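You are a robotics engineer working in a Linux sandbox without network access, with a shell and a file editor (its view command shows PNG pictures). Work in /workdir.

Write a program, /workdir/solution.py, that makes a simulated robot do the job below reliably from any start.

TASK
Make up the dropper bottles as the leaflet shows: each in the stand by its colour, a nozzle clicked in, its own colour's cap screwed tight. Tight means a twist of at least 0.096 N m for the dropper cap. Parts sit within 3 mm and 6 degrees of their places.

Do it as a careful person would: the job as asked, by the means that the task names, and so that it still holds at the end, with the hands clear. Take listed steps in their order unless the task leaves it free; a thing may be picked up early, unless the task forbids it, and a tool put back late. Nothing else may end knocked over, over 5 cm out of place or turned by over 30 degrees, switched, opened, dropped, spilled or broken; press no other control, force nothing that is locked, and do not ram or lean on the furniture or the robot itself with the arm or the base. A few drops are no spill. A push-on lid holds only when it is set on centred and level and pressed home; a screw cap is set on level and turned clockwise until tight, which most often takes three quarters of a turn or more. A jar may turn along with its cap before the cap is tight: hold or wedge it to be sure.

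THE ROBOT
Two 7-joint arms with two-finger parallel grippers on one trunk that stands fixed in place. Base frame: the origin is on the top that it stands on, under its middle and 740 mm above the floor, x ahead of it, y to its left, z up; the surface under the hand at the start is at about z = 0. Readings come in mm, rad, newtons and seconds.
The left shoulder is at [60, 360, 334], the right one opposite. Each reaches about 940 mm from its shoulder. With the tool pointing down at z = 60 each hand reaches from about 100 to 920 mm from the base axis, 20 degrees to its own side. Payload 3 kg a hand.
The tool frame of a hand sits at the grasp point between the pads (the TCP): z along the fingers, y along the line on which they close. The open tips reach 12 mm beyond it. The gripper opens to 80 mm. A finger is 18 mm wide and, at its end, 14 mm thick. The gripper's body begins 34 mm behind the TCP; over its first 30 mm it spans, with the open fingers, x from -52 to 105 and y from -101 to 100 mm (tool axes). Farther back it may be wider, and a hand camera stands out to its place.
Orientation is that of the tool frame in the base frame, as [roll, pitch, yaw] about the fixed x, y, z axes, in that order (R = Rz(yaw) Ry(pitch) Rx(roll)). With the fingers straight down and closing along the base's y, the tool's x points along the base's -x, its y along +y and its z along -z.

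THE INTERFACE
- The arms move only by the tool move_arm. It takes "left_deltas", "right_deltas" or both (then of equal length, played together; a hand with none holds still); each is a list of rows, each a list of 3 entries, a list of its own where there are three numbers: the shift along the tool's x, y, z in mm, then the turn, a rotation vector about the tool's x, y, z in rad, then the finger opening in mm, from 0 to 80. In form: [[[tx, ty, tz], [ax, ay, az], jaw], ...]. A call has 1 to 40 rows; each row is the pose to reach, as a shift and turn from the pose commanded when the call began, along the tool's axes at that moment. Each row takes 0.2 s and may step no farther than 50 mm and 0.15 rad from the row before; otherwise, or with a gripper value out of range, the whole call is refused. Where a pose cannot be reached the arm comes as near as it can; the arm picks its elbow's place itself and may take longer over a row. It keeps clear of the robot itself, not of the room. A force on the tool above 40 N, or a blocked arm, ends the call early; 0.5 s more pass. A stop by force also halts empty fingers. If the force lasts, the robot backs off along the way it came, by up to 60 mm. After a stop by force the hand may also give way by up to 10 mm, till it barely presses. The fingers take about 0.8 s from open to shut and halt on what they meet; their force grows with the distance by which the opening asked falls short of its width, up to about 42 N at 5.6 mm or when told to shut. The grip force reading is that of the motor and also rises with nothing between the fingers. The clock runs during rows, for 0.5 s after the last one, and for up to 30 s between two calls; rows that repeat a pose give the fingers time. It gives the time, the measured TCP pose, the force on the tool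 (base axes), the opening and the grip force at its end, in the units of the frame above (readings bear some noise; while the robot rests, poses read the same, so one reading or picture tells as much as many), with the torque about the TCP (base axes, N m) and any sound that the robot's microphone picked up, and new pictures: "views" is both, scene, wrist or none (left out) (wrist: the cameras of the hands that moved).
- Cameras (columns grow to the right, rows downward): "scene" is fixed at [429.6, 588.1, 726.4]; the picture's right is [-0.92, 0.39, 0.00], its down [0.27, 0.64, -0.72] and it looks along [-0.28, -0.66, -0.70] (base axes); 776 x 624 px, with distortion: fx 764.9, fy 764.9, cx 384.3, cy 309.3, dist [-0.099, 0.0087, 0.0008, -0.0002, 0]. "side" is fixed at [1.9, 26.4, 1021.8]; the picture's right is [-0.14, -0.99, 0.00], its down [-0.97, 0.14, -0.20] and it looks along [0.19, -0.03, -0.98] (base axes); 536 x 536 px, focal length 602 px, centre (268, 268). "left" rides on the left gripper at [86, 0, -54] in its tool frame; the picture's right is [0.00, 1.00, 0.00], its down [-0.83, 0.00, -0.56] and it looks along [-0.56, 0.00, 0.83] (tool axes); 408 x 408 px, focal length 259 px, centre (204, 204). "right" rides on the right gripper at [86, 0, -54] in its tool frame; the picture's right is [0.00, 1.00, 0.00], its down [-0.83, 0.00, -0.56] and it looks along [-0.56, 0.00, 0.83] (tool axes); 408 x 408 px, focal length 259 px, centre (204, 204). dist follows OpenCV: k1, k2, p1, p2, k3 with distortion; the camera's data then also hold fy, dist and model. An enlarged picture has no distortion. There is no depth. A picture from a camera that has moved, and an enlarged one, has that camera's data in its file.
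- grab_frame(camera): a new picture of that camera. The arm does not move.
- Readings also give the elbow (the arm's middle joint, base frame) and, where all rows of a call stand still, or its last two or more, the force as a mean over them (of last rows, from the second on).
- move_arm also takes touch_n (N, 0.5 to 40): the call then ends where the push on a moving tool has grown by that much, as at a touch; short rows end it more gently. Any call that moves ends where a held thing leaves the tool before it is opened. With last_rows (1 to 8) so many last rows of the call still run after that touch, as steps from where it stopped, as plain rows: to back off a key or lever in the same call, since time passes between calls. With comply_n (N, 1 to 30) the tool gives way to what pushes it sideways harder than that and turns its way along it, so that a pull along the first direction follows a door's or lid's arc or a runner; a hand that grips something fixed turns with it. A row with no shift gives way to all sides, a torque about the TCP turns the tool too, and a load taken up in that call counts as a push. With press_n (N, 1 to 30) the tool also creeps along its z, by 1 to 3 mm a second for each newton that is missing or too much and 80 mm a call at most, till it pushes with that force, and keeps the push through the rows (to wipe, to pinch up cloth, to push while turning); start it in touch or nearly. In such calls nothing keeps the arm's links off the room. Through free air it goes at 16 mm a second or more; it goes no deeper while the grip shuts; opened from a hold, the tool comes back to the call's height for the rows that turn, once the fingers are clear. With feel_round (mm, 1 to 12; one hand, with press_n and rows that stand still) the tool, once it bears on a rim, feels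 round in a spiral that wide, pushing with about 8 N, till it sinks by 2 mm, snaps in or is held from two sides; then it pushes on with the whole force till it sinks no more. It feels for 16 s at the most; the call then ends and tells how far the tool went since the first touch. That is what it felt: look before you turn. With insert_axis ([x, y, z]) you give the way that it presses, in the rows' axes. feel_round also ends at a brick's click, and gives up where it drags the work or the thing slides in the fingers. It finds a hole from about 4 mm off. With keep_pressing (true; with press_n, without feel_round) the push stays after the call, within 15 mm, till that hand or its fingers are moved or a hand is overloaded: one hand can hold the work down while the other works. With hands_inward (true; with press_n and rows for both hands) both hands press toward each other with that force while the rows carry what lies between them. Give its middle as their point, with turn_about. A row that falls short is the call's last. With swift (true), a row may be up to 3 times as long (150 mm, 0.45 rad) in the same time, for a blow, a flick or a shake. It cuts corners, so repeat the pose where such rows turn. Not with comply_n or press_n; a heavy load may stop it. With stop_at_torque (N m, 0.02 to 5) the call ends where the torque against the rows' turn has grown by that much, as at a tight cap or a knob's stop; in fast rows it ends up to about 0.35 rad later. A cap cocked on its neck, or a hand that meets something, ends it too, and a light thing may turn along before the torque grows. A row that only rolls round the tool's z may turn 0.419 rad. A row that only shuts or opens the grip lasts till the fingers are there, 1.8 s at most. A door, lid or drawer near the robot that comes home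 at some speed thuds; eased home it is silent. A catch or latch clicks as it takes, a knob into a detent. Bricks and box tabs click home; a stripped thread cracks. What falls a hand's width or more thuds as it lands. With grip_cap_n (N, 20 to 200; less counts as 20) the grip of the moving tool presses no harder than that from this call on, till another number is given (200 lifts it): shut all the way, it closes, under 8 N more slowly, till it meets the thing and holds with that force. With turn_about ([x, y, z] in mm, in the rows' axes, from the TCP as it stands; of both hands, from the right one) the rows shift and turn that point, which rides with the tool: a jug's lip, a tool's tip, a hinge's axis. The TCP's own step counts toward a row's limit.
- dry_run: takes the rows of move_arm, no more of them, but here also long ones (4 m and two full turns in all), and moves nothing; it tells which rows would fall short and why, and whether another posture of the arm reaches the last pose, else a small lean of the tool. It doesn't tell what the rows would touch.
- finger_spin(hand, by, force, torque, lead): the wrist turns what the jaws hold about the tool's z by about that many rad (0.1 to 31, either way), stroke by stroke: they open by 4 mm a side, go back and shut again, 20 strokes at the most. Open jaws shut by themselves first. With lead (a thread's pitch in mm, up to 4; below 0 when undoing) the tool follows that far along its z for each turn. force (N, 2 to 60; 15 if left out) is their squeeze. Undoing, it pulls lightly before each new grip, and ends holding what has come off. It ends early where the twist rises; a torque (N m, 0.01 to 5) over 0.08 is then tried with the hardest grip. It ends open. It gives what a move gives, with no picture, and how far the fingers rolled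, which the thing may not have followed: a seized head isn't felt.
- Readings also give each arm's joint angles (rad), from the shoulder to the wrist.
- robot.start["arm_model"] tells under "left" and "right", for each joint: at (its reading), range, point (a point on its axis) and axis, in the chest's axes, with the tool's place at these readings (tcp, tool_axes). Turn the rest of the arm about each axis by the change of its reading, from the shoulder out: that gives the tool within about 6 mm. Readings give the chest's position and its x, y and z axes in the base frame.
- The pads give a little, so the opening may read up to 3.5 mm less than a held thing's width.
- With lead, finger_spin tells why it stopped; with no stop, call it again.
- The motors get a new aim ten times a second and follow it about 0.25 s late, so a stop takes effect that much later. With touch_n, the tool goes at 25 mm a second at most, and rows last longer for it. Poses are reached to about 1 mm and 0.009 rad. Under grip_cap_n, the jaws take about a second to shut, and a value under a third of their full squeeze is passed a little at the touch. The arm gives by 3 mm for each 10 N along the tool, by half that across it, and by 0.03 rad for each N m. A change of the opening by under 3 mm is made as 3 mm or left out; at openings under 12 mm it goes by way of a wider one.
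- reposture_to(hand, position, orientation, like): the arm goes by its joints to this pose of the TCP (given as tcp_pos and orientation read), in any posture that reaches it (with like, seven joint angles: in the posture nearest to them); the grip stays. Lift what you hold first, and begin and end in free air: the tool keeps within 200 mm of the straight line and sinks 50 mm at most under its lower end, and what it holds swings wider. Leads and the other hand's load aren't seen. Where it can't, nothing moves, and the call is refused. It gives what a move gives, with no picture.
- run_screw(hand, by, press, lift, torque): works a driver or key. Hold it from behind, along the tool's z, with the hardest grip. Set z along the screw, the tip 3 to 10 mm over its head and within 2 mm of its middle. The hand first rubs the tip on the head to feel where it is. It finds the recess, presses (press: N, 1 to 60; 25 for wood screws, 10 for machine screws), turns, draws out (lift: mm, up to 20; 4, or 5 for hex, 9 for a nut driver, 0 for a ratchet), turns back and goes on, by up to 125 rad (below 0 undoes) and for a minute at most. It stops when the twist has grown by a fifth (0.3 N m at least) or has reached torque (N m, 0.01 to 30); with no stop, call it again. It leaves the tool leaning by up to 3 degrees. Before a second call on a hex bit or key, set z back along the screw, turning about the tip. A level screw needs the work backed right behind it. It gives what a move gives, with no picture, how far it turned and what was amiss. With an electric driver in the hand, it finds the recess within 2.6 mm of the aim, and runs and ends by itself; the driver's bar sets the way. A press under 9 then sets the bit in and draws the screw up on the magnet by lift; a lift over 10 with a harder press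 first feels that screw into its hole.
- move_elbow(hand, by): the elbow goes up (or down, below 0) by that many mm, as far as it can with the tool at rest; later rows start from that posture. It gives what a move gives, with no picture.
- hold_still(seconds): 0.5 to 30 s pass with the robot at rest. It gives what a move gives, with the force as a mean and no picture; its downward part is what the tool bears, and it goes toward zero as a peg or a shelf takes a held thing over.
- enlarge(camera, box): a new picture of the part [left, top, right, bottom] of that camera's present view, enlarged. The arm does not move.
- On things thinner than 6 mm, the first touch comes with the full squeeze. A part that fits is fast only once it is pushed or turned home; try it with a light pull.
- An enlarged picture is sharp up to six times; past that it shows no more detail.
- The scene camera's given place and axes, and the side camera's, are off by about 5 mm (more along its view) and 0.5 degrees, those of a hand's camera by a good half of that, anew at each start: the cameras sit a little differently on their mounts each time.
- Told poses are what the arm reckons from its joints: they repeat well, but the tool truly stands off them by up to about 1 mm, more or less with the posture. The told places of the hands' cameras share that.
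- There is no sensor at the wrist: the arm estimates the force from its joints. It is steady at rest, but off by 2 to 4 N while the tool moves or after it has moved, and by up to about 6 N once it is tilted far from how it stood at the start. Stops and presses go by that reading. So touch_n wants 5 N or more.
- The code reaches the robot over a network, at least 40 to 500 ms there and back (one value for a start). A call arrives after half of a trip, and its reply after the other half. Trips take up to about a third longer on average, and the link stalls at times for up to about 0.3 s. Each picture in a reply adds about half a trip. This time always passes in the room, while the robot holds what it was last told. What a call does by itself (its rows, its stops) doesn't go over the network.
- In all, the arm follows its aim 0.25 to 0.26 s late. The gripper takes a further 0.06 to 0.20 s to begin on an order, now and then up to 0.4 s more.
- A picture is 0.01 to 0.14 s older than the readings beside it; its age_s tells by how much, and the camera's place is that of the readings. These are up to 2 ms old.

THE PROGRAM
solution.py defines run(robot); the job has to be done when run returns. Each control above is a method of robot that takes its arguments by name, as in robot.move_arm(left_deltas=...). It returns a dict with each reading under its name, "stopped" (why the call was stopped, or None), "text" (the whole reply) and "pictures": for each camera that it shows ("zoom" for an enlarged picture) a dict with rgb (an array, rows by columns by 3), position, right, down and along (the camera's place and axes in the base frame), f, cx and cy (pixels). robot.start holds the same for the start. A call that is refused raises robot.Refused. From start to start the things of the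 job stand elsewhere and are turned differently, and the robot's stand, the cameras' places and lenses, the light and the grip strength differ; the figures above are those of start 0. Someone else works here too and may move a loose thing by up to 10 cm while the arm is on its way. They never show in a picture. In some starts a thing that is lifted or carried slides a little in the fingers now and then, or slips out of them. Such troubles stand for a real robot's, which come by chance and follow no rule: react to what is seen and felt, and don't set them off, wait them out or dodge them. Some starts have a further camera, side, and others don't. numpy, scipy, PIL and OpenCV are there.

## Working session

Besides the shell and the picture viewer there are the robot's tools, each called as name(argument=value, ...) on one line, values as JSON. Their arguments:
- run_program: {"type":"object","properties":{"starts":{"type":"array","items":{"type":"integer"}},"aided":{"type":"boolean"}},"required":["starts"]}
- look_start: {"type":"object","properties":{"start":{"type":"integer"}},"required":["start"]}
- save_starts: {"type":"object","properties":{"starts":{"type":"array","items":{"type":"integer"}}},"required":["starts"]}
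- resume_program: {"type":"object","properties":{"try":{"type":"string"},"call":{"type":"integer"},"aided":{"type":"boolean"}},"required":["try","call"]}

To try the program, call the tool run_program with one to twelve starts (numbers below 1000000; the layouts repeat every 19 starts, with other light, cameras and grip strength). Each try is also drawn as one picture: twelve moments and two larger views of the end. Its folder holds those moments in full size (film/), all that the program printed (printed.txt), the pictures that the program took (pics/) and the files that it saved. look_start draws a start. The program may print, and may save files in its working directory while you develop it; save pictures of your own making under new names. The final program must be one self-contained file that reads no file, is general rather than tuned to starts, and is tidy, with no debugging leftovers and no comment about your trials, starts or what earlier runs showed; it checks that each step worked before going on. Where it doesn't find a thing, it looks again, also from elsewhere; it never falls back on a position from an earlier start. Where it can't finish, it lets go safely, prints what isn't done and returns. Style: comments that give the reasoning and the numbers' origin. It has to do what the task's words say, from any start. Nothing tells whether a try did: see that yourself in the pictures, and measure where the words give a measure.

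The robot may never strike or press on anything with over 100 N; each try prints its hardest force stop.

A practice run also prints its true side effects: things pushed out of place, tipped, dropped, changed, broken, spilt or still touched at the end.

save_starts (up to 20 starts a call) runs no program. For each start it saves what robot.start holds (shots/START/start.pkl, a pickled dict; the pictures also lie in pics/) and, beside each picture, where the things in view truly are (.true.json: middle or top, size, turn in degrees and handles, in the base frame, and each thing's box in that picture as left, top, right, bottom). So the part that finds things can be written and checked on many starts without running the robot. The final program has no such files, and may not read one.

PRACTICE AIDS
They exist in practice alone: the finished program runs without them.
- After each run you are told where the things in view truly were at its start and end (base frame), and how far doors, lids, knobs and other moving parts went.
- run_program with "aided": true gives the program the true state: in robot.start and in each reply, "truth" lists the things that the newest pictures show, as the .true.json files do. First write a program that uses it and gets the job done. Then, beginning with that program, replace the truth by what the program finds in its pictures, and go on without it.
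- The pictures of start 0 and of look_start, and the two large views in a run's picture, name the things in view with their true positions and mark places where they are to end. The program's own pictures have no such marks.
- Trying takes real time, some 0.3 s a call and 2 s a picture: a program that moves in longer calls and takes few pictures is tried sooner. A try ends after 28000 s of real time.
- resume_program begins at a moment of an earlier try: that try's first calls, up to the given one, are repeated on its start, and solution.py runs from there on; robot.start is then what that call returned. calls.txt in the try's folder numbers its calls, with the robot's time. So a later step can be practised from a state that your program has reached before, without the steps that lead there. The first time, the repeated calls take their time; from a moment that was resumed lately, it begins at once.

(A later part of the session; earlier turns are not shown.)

```bash
cd /workdir; cat > ba2.py <<'E'
import pickle,numpy as np,cv2
from scipy.spatial.transform import Rotation as Rot
from scipy.optimize import least_squares
np.set_printoptions(precision=3,suppress=True,linewidth=170)
AL=np.array([-.5622,0,.8270]); M0=np.c_[[0,1,0],np.cross(AL,[0,1,0]),AL]; P0=np.array([86.3,0,-54.1])
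def pj(pic,Pt,k):
    q=(Pt-P0-k[:3])@(Rot.from_rotvec(k[3:]).as_matrix()@M0); return np.array([pic['cx']-.5,pic['cy']-.5])+pic['f']*q[...,:2]/q[...,2:]
def search(img,p,n,L,pol):
    d=np.arange(-L-1,L+1.01,0.5); g=(p[:,None]+n[:,None]*d[None,:,None]).astype(np.float32)
    s=cv2.remap(img,g[...,0],g[...,1],cv2.INTER_LINEAR,borderMode=cv2.BORDER_REPLICATE)
    e=(s[:,2:]-s[:,:-2])*pol; d=d[1:-1]
    i=np.argmax(e[:,1:-1],1)+1; r=np.arange(len(p)); a,b,c=e[r,i-1],e[r,i],e[r,i+1]
    return d[i]+0.5*np.clip(0.5*(a-c)/(a-2*b+c-1e-9),-1,1),b
def segs(g,s,w):
    y0,zt,zb=g[0]+s*g[3],g[1]+s*g[4],g[2]; t=np.linspace(0,1,16)[:,None]; x0=g[5]
    S=[([x0,s*(w/2+y0),-4.5],[x0,s*(w/2+y0),7.5],[0,s,0]),([x0,s*(w/2+3),zt-.05],[x0,s*(w/2+7),zt+.05],[0,0,1])]
    return [(np.array(a)+t*(np.array(b)-a),np.array(n,float)) for a,b,n in S]
sets=[]
for st in (3,4,8,10,16):
    T,D=pickle.load(open(f'runs/006_start{st}/log.pkl','rb'))
    for h in('left','right'):
        dots=[];fing=[]
        for tag,hh,r,pic in D:
            if hh!=h: continue
            p,R=np.array(r[h+'_tcp_pos']),Rot.from_euler('xyz',r[h+'_orientation']).as_matrix()
            if tag.startswith('dot'):
                j=int(tag[3]); hsv=cv2.cvtColor(pic['rgb'],cv2.COLOR_RGB2HSV); H=hsv[...,0].astype(int)
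                m=(hsv[...,1]>120)&(hsv[...,2]>50)&[(H<8)|(H>168),(H>15)&(H<35),(H>105)&(H<130)][j]
                n,lab,s_,ce=cv2.connectedComponentsWithStats(m.astype(np.uint8))
                cs=[k for k in range(1,n) if s_[k,4]>800 and s_[k,0]>0 and s_[k,1]>0 and s_[k,0]+s_[k,2]<408 and s_[k,1]+s_[k,3]<408 and s_[k,4]/s_[k,2]/s_[k,3]>.7]
                if cs: k=min(cs,key=lambda k:np.linalg.norm(ce[k]-204)); dots.append((j,p,R,pic,ce[k]))
            if tag=='finger':
                img=cv2.GaussianBlur(np.sqrt(pic['rgb'].astype(np.float32).mean(2)),(0,0),.8); fing.append((pic,img,r[h+'_grip_width']))
        t=[t for t in T if t['name']=='bottle stand'][0]; y=np.radians(t['yaw']); ex=np.array([np.cos(y),np.sin(y)]); ey=np.array([-ex[1],ex[0]])
        def rd(x,dots=dots):
            k=x[:6]; c,yw=x[6:8],x[8]; out=[]
            for j,p,R,pic,uv in dots:
                P=np.r_[c+(j-1)*64*np.array([np.cos(yw),np.sin(yw)]),26.1+x[9]]; out.append((pj(pic,(P-p)@R,k)-uv)/pic['f']*250/0.2)
            return np.r_[np.concatenate(out),x[9]/0.4]
        r=least_squares(rd,np.r_[np.zeros(6),np.array(t['centre'][:2])-28*ey,y,0],loss='soft_l1')
        sets.append(dict(st=st,h=h,x=r.x,rd=rd,fing=fing)); print(st,h,len(dots),r.x[:3],np.degrees(r.x[3:6]),np.median(abs(r.fun))*.2,r.x[6:8]+28*ey-t['centre'][:2])
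g=np.array([9.3,9.9,-5.45,0,0,8.75])
for L in (22,10,4,3):
    for S in sets:
        S['e']=[]
        for pic,img,w in S['fing']:
            for s in(-1,1):
                for i,(P,n) in enumerate(segs(g,s,w)):
                    uv=pj(pic,P,S['x'][:6])
                    if uv.min()<5 or uv.max()>402: continue
                    d=uv[-1]-uv[0]; nn=np.array([d[1],-d[0]])/np.linalg.norm(d); nn*=np.sign(nn@(pj(pic,P[0]+n,S['x'][:6])-uv[0])); nn=np.tile(nn,(len(uv),1))
                    dd,ww=search(img,uv,nn,L,1); S['e'].append((pic,s,w,i,uv+dd[:,None]*nn,nn))
    def rf(S,g,k): return np.concatenate([((pj(pic,segs(g,s,w)[i][0],k)-e)*nn).sum(1)/pic['f']*100/0.15 for pic,s,w,i,e,nn in S['e']])
    def f(x): return np.concatenate([np.r_[S['rd'](x[6+10*i:16+10*i]),rf(S,x[:6],x[6+10*i:12+10*i])] for i,S in enumerate(sets)]+[(x[2:3]+5.45)])
    x=np.r_[g,np.concatenate([S['x'] for S in sets])]
    r=least_squares(f,x,loss='soft_l1',max_nfev=6); g=r.x[:6]
    for i,S in enumerate(sets): S['x']=r.x[6+10*i:16+10*i]
    print(g)
for S in sets:
    r=least_squares(lambda k:np.r_[rf(S,g,k),k[:3]/3,k[3:]/0.005],np.zeros(6),loss='soft_l1'); k=S['x'][:6]
    print(S['st'],S['h'],k[:3],np.degrees(k[3:]),S['x'][9].round(2),'| finger only diff',r.x[:3]-k[:3],np.degrees(r.x[3:]-k[3:]),np.median(abs(rf(S,g,k)))*.15,[w for _,_,w in S['fing']])
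E
time python3 ba2.py
```

```text
3 left 15 [ -1.084 -14.535   0.958] [ -0.198  -0.032 -10.463] 0.03243094120137755 [ 1.008 -0.263]
3 right 15 [-7.773 23.498  0.099] [ 0.031 -0.138 16.746] 0.06922509406879707 [ 0.433 -0.309]
4 left 15 [ -8.169 -34.294  -5.346] [ -0.179   0.147 -22.781] 0.0735879477854293 [-1.154  0.541]
4 right 15 [ 1.179  9.819 -3.26 ] [-0.037  0.194  6.568] 0.023722151742285924 [0.249 0.985]
8 left 15 [-8.296 31.935  2.127] [-0.138  0.247 23.573] 0.05740337372103606 [ 1.433 -0.757]
8 right 15 [-2.589 13.125  1.579] [-0.248 -0.224  8.497] 0.07650477338925234 [ 1.159 -0.311]
10 left 15 [-0.862 14.387 -2.322] [-0.07  -0.252  7.506] 0.06058031052735979 [ 1.599 -0.485]
10 right 15 [ -2.01  -10.846  -2.028] [ 0.255 -0.263 -6.834] 0.02095791944448111 [ 0.615 -0.432]
16 left 15 [ 1.547  2.806 -5.681] [ 0.17  -0.144  0.728] 0.03779441284097452 [1.052 0.227]
16 right 15 [-1.613  8.346  0.77 ] [-0.105  0.29   5.324] 0.03924115983770637 [0.868 0.22 ]
[ 9.875 11.106 -5.45   0.498 -0.727  7.291]
[ 9.915 11.221 -5.45  -0.306 -0.9    7.136]
[10.021 11.418 -5.45   0.124 -0.887  6.992]
[10.026 11.424 -5.45   0.147 -0.912  6.979]
3 left [ -0.364 -10.147   1.646] [ 0.073 -0.075 -8.329] -0.57 | finger only diff [-0.094  0.091 -0.192] [0.021 0.121 0.037] 0.13035024734697012 [15.8, 80.0, 80.0]
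3 right [-9.092 22.761 -0.295] [-0.267  0.125 17.338] 0.21 | finger only diff [-0.447  0.942  1.18 ] [ 0.39  -0.415  0.521] 0.17350105899936347 [15.7, 79.5, 79.5]
4 left [ -5.557 -32.401  -5.415] [ -0.338  -0.164 -20.661] 0.03 | finger only diff [ 0.725  0.518 -0.645] [0.225 0.067 0.379] 0.15143895566170407 [15.7, 80.0, 80.0]
4 right [ 0.819 12.313 -4.047] [-0.088  0.208  8.347] 0.61 | finger only diff [ 0.149 -0.368  0.109] [-0.153 -0.09  -0.133] 0.14390928749388582 [15.4, 80.0, 80.0]
8 left [-9.285 32.648  2.236] [-0.094  0.386 24.082] -0.11 | finger only diff [ 1.015 -1.231  0.064] [-0.635 -0.31  -0.634] 0.17770973680224264 [15.8, 79.9, 79.9]
8 right [-3.05  12.961  2.128] [-0.368 -0.147  8.781] -0.42 | finger only diff [-0.069 -0.049 -0.095] [-0.008  0.07  -0.022] 0.1272129107589479 [15.8, 79.9, 79.9]
10 left [-1.167 14.017 -2.19 ] [-0.172 -0.194  7.598] -0.06 | finger only diff [-0.063  0.226  0.034] [0.116 0.002 0.076] 0.13654403360462858 [15.8, 79.9, 79.9]
10 right [-1.393 -8.5   -1.705] [ 0.457 -0.349 -5.851] -0.17 | finger only diff [-0.266 -0.178 -0.373] [-0.11   0.254 -0.055] 0.11008408004337614 [15.6, 79.9, 79.9]
16 left [ 0.708  2.981 -6.17 ] [0.228 0.034 0.673] 0.27 | finger only diff [-0.027 -0.576 -0.039] [-0.186  0.026 -0.201] 0.09375270145467463 [16.6, 79.6, 79.6]
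16 right [0.495 5.449 0.451] [-0.172 -0.058  3.494] 0.19 | finger only diff [-0.058 -0.698 -0.223] [-0.276  0.124 -0.255] 0.11683019768059051 [15.8, 79.6, 79.6]
real	0m11.126s
user	0m12.752s
sys	0m0.135s
```

```bash
cd /workdir; sed -i 's|return np.r_\[np.concatenate(out),x\[9\]/0.4\]|return np.r_[np.concatenate(out),x[9]/0.4,x[3:6]/0.005,x[:3]/4]|; s/for L in (22,10,4,3)/for L in (26,14,8,4,3)/' ba2.py; time python3 ba2.py | tail -n 15
```

```text
[ 9.3   9.9  -5.45  0.    0.    8.75]
[ 9.3   9.9  -5.45  0.    0.    8.75]
[ 9.3   9.9  -5.45  0.    0.    8.75]
[ 9.387  9.899 -5.45   0.101  0.013  8.688]
[ 9.443  9.851 -5.45   0.087  0.035  8.713]
3 left [-0.293  1.497  0.55 ] [-0.072  0.045 -0.169] 0.08 | finger only diff [ 0.058  0.122 -0.019] [ 0.057 -0.015  0.053] 0.03309238953899356 [15.8, 80.0, 80.0]
3 right [-4.34  -0.236  0.232] [-0.114 -0.111  0.328] -0.05 | finger only diff [ 0.125 -0.496 -0.036] [-0.077 -0.116 -0.466] 0.23122214617998024 [15.7, 79.5, 79.5]
4 left [-0.661 -1.689 -4.917] [-0.201  0.008 -0.172] -0.05 | finger only diff [0.096 0.206 0.025] [ 0.062 -0.042  0.112] 0.05227115442905116 [15.7, 80.0, 80.0]
4 right [ 2.083  0.054 -3.452] [-0.015  0.139  0.078] -0.0 | finger only diff [0.245 0.091 0.081] [-0.017 -0.129  0.058] 0.03435823267136254 [15.4, 80.0, 80.0]
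8 left [-1.432 -1.684  2.425] [-0.02   0.097 -0.094] 0.04 | finger only diff [0.094 0.15  0.07 ] [ 0.07  -0.069  0.055] 0.03615678511016846 [15.8, 79.9, 79.9]
8 right [-1.871  0.718  1.605] [-0.256 -0.138  0.125] 0.02 | finger only diff [ 0.075 -0.209 -0.16 ] [-0.056  0.05  -0.154] 0.045829969743501425 [15.8, 79.9, 79.9]
10 left [ 0.044  2.951 -2.481] [-0.07  -0.191 -0.086] 0.01 | finger only diff [-0.063 -0.067 -0.171] [ 0.027  0.094 -0.053] 0.03622643588791574 [15.8, 79.9, 79.9]
10 right [-1.562 -0.402 -1.505] [ 0.328 -0.228 -0.085] -0.08 | finger only diff [-0.108  0.223 -0.286] [0.025 0.169 0.171] 0.059177212529388276 [15.6, 79.9, 79.9]
16 left [ 1.606  1.701 -5.878] [ 0.124 -0.142  0.102] 0.0 | finger only diff [-0.033  0.173 -0.203] [0.037 0.089 0.071] 0.03977550242694676 [16.6, 79.6, 79.6]
16 right [-0.744  0.334  0.759] [-0.138  0.236  0.04 ] -0.03 | finger only diff [ 0.093 -1.571  0.02 ] [-0.493 -0.096 -0.794] 0.10733345005796421 [15.8, 79.6, 79.6]
real	0m6.347s
user	0m7.350s
sys	0m0.118s
```

```bash
cd /workdir && ls && cat exbase.py && cat kin.py && cat meas.py
```

```text
ba1.py
ba2.py
cal1.pkl
exbase.py
kin.py
meas.py
meas2.py
meas3.py
meas3b.py
mont.py
pics
runs
shots
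show_starts.py
solution.py
start0
v
import numpy as np, cv2, pickle
from scipy.spatial.transform import Rotation as Rot
def pose(r,h): return np.array(r[h+'_tcp_pos'],float), Rot.from_euler('xyz',r[h+'_orientation']).as_matrix()
def brief(r,h):
    return f"t={r['t']} {h} p={r[h+'_tcp_pos']} o={r[h+'_orientation']} F={r[h+'_contact_force']} M={r[h+'_moment']} w={r[h+'_grip_width']} g={r[h+'_grasp_force']} q={r[h+'_joint angles']} stop={r['stopped']}"
LOG=[]
class A:
    def __init__(s,robot):
        s.r=robot; s.last=robot.start; s.cmd={h:pose(s.last,h) for h in ('left','right')}; s.jaw={'left':80,'right':80}
        LOG.append(('start',s.last))
    def go(s,h,p=None,R=None,jaw=None,step=40,hold=1,**kw):
        p0,R0=s.cmd[h]
        p=p0 if p is None else np.array(p,float); R=R0 if R is None else R
        jaw=s.jaw[h] if jaw is None else jaw
        d=R0.T@(p-p0); w=Rot.from_matrix(R0.T@R).as_rotvec()
        n=int(max(1,np.ceil(np.linalg.norm(d)/step),np.ceil(np.linalg.norm(w)/0.13)))
        rows=[[list(d*k/n),list(w*k/n),jaw] for k in list(range(1,n+1))+[n]*hold]
        s.last=s.r.move_arm(**{h+'_deltas':rows},**kw); s.jaw[h]=jaw
        s.cmd[h]=(p,R)
        pm,Rm=pose(s.last,h)
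        if s.last['stopped'] or np.linalg.norm(pm-p)>3 or Rot.from_matrix(Rm.T@R).magnitude()>0.03:
            s.cmd[h]=(pm,Rm); print('OFF', np.round(pm-p,1), s.extra())
        elif s.extra(): print(s.extra())
        LOG.append(('move',s.last))
        return s.last
    def extra(s):
        return [l for l in s.last['text'].split('\n') if not l.startswith(('t:','left_','right_','chest','left joints','right joints'))]
    def rep(s,h,p,R,like=None):
        kw={} if like is None else {'like':list(like)}
        s.last=s.r.reposture_to(hand=h,position=list(map(float,p)),orientation=list(Rot.from_matrix(R).as_euler('xyz')),**kw)
        s.cmd[h]=(np.array(p,float),R); LOG.append(('move',s.last)); return s.last
    def pic(s,c):
        r=s.r.grab_frame(camera=c); LOG.append(('pic',c,s.last,r)); return r['pictures'][c]
    def cam(s,h):
        p,R=pose(s.last,h)
        return dict(position=p+R@[86,0,-54],right=R@[0,1,0],down=R@[-.827,0,-.562],along=R@[-.562,0,.827],f=258.8,cx=204,cy=204)
    def zoom(s,h,p,half=34):
        u,v=proj(s.cam(h),p); u=int(np.clip(u,half,408-half)); v=int(np.clip(v,half,408-half))
        r=s.r.enlarge(camera=h,box=[u-half,v-half,u+half,v+half]); LOG.append(('zoom',h,s.last,r)); return r['pictures']['zoom']
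    def save(s): pickle.dump(LOG,open('log.pkl','wb'))
def down(yaw,tilt=0):
    return Rot.from_euler('z',yaw).as_matrix()@Rot.from_euler('y',tilt).as_matrix()@np.diag([-1.,1,-1])
def frame(z,x):
    z=np.array(z,float); z/=np.linalg.norm(z); x=np.array(x,float); x-=z*(x@z); x/=np.linalg.norm(x)
    return np.c_[x,np.cross(z,x),z]
def proj(c,p):
    d=np.array(p)-c['position']; z=d@c['along']
    return c['cx']+c['f']*(d@c['right'])/z, c['cy']+c['f']*(d@c['down'])/z
import numpy as np
def rodrigues(axis,ang):
    K=np.array([[0,-axis[2],axis[1]],[axis[2],0,-axis[0]],[-axis[1],axis[0],0]])
    return np.eye(3)+np.sin(ang)[...,None,None]*K+(1-np.cos(ang))[...,None,None]*(K@K)
class Chain:
    def __init__(s,start,h):
        m=start['arm_model'][h]; c=np.array(start['chest position'])
        s.at=np.array(m['at']); s.lo,s.hi=np.array(m['range']).T; s.pt=np.array(m['point'])+c; s.ax=np.array(m['axis']); s.ax/=np.linalg.norm(s.ax,axis=1)[:,None]
        s.tcp=np.array(m['tcp'])+c; s.R=np.array(m['tool_axes']).T
    def fk(s,q):
        q=np.atleast_2d(q); R=np.tile(np.eye(3),(len(q),1,1)); t=np.zeros((len(q),3)); P=[];A=[]
        for j in range(7):
            P.append(R@s.pt[j]+t); A.append(R@s.ax[j])
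            R2=R@rodrigues(s.ax[j],q[:,j]-s.at[j]); t=P[-1]-R2@s.pt[j]; R=R2
        return R@s.tcp+t,R@s.R,np.stack(P,1),np.stack(A,1)
import pickle,numpy as np,cv2
from scipy.spatial.transform import Rotation as Rot
from scipy.optimize import least_squares
np.set_printoptions(precision=3,suppress=True,linewidth=160)
exec(open('ba1.py').read().split('def res')[0].replace('print(RD[0].keys())',''))
def res(x):
    k=np.r_[x[:6],0]; P=np.c_[x[6:].reshape(3,2),[26.1]*3]
    return np.concatenate([(pj(Z[i],P[j],k)-uv)/Z[i]['f']*np.linalg.norm(P[j]-Z[i]['position']) for i,j,uv,_ in obs])
r=least_squares(res,np.r_[np.zeros(6),P0[:,:2].ravel()]); K=r.x[:6]; DOTS=np.c_[r.x[6:].reshape(3,2),[26.1]*3]
class View:
    def __init__(s,c,k=K):
        A=camR(c); s.o=c['position']+A@k[:3]; s.A=A@Rot.from_rotvec(k[3:]).as_matrix(); s.f=c['f']; s.c=np.array([c['cx']-.5,c['cy']-.5]); s.rgb=c['rgb']
        s.img=cv2.GaussianBlur(np.log(c['rgb'].astype(np.float32)+15),(0,0),0.8)
    def project(s,P):
        q=(P-s.o)@s.A; return s.c+s.f*q[...,:2]/q[...,2:]
def ring(r,z,n=64):
    t=np.arange(n)*2*np.pi/n; return np.c_[r*np.cos(t),r*np.sin(t),np.full(n,z)]
def outline_idx(v,pieces,sp=4):
    H=[]
    for P in pieces:
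        uv=v.project(P); idx=cv2.convexHull(uv.astype(np.float32),returnPoints=False).ravel(); H.append((idx,uv[idx]))
    out=[];off=0
    for k,(idx,uv) in enumerate(H):
        e=np.roll(uv,-1,0)-uv; l=np.linalg.norm(e,axis=1)+1e-9; cum=np.r_[0,np.cumsum(l)]
        s=np.arange(0.5,cum[-1],sp); i=np.searchsorted(cum,s)-1; t=(s-cum[i])/l[i]
        n=np.c_[e[i,1],-e[i,0]]/l[i,None]; p=uv[i]+t[:,None]*e[i]
        ok=(p>3).all(1)&(p<404).all(1)
        for m,(_,o) in enumerate(H):
            if m!=k: ok&=np.array([cv2.pointPolygonTest(o.astype(np.float32),tuple(map(float,x)),True)<-1.5 for x in p])
        out.append(np.c_[idx[i]+off,np.roll(idx,-1)[i]+off,t,n,p][ok]); off+=len(pieces[k])
    return np.vstack(out)
def search(v,p,n,L):
    d=np.arange(-L-1,L+1.01,0.5); g=(p[:,None]+n[:,None]*d[None,:,None]).astype(np.float32)
    s=cv2.remap(v.img,g[...,0],g[...,1],cv2.INTER_LINEAR,borderMode=cv2.BORDER_REPLICATE)
    e=np.linalg.norm(s[:,2:]-s[:,:-2],axis=2); d=d[1:-1]
    i=np.argmax(e[:,1:-1],1)+1; r=np.arange(len(p)); a,b,c=e[r,i-1],e[r,i],e[r,i+1]
    return d[i]+0.5*np.clip(0.5*(a-c)/(a-2*b+c-1e-9),-1,1),b
def fit(views,model,x,Ls=(25,15,8,4,3,2),prior=None):
    x=np.array(x,float); x0=x.copy()
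    for L in Ls:
        S=[]
        for j,v in enumerate(views):
            o=outline_idx(v,model(x,j)); d,w=search(v,o[:,5:7],o[:,3:5],L); S.append((o,o[:,5:7]+d[:,None]*o[:,3:5],np.minimum(w/0.08,1)))
        def f(x):
            R=[]
            for j,(v,(o,e,w)) in enumerate(zip(views,S)):
                P=np.vstack(model(x,j)); X=P[o[:,0].astype(int)]*(1-o[:,2:3])+P[o[:,1].astype(int)]*o[:,2:3]
                R.append(w*((v.project(X)-e)*o[:,3:5]).sum(1))
            return np.r_[np.concatenate(R),(x-x0)*(0.05 if prior is None else prior)]
        r=least_squares(f,x,loss='cauchy',f_scale=max(L/4,0.5),max_nfev=15); x=r.x
    print('med res',np.median(abs(r.fun)))
    return x
def draw(views,model,x,name):
    ims=[]
    for j,v in enumerate(views):
        im=v.rgb[...,::-1].copy()
        for p in outline_idx(v,model(x,j))[:,5:7]: cv2.circle(im,(int(round(p[0])),int(round(p[1]))),0,(0,255,0),-1)
        ims.append(im)
    while len(ims)%3: ims.append(ims[0]*0)
    cv2.imwrite(name,np.vstack([np.hstack(ims[i:i+3]) for i in range(0,len(ims),3)]))
def axframe(az,el):
    a=np.array([np.cos(az)*np.cos(el),np.sin(az)*np.cos(el),np.sin(el)]); y=np.array([-np.sin(az),np.cos(az),0]); return np.c_[np.cross(y,a),y,a]
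if __name__=='__main__':
    print(K[:3],np.degrees(K[3:]),DOTS)
    V=[View(c) for c in Z[27:33]]
    def noz(x,j):
        R=axframe(x[3],x[4]); rp,lp,ch,cr,rf,tf,rb,zb,rc,zc,rt,zt=x[5:17]
        off=x[17+3*j:20+3*j]*0.1
        pcs=[[(rp-cr,-lp),(rp,-lp+ch),(rp,0)],[(rf,0),(rf,tf)],[(rb,tf),(rb,zb),(rc,zc)],[(rc,zc),(rt,zt)]]
        return [np.vstack([ring(*q) for q in pc])@R.T+x[:3]+off for pc in pcs]
    az=np.radians(-177)
    best=None
    x=np.r_[296,-118,8,np.radians(130),-0.26,6,7,1.2,1,8.5,2,6,11,2.5,17,1.5,26,np.zeros(18)]
    # initial: triangulate by hand from the first view
    v=V[0]
    def onp(v,uv,z):
        d=v.A@np.r_[(np.array(uv)-v.c)/v.f,1]; return v.o+d*(z-v.o[2])/d[2]
    a=onp(v,(152,285),8.2); b=onp(v,(305,112),1.5); x[:3]=a; x[3]=np.arctan2(*(b-a)[1::-1]); print(a,b)
    pr=np.r_[[0.01]*5,[3]*12,[2]*18]
    x=fit(V,noz,x,prior=pr); x=fit(V,noz,x,Ls=(4,3,2,2),prior=np.r_[[0.01]*17,[1]*18])
    print('nozzle',x[:3],np.degrees(x[3:5]),dict(zip('rp,lp,ch,cr,rf,tf,rb,zb,rc,zc,rt,zt'.split(','),x[5:17].round(2))),x[17:]*.1)
    draw(V,noz,x,'v/a.png')
    V=[View(c) for c in Z[36:40]]
    def cap(x,j):
        R=axframe(x[3],x[4]); r,l,b1,b2=x[5:9]; off=x[9+3*j:12+3*j]*.1
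        return [np.vstack([ring(*q) for q in [(r-b1,-l/2),(r,-l/2+b1),(r,l/2-b2),(r-b2*.3,l/2-b2*.3),(r-b2,l/2)]])@R.T+x[:3]+off]
    x=np.r_[411,-350,13,np.radians(-147+360),0,13,43,.5,1.5,np.zeros(12)]
    x=fit(V,cap,x,prior=np.r_[[.01]*7,1,1,[1]*12]); print('cap',x[:3],np.degrees(x[3:5]),x[5:9],x[9:]*.1); draw(V,cap,x,'v/b.png')
    V=[View(c) for c in Z[40:50]]
    def bot(x,j):
        hw,rc,h,rb,rn,zn,zt=x[4:11]; off=x[11+3*(j//2):14+3*(j//2)]*.1
        def sq(hw,rc,z): 
            r=ring(rc,z,32)+1e-6; r[:,:2]+=np.sign(r[:,:2])*(hw-rc); return r
        body=np.vstack([sq(hw-rb,rc-rb+.01,0),sq(hw,rc,rb),sq(hw,rc,h-rb),sq(hw-.3*rb,rc-.3*rb,h-.3*rb),sq(hw-rb,rc-rb+.01,h)])
        R=Rot.from_euler('z',x[3]).as_matrix()
        return [P@R.T+x[:3]+off for P in (body,np.vstack([ring(16,h),ring(rn,zn)]),np.vstack([ring(rn,zn),ring(rn,zt)]))]
    x=np.r_[245,188,0,np.radians(-118),17,3,58,2,8.5,64,78,np.zeros(15)]
    x=fit(V,bot,x,prior=np.r_[[.01]*11,[1]*15]); print('bottle',x[:3],np.degrees(x[3]),x[4:11],x[11:]*.1); draw(V,bot,x,'v/c.png')
```

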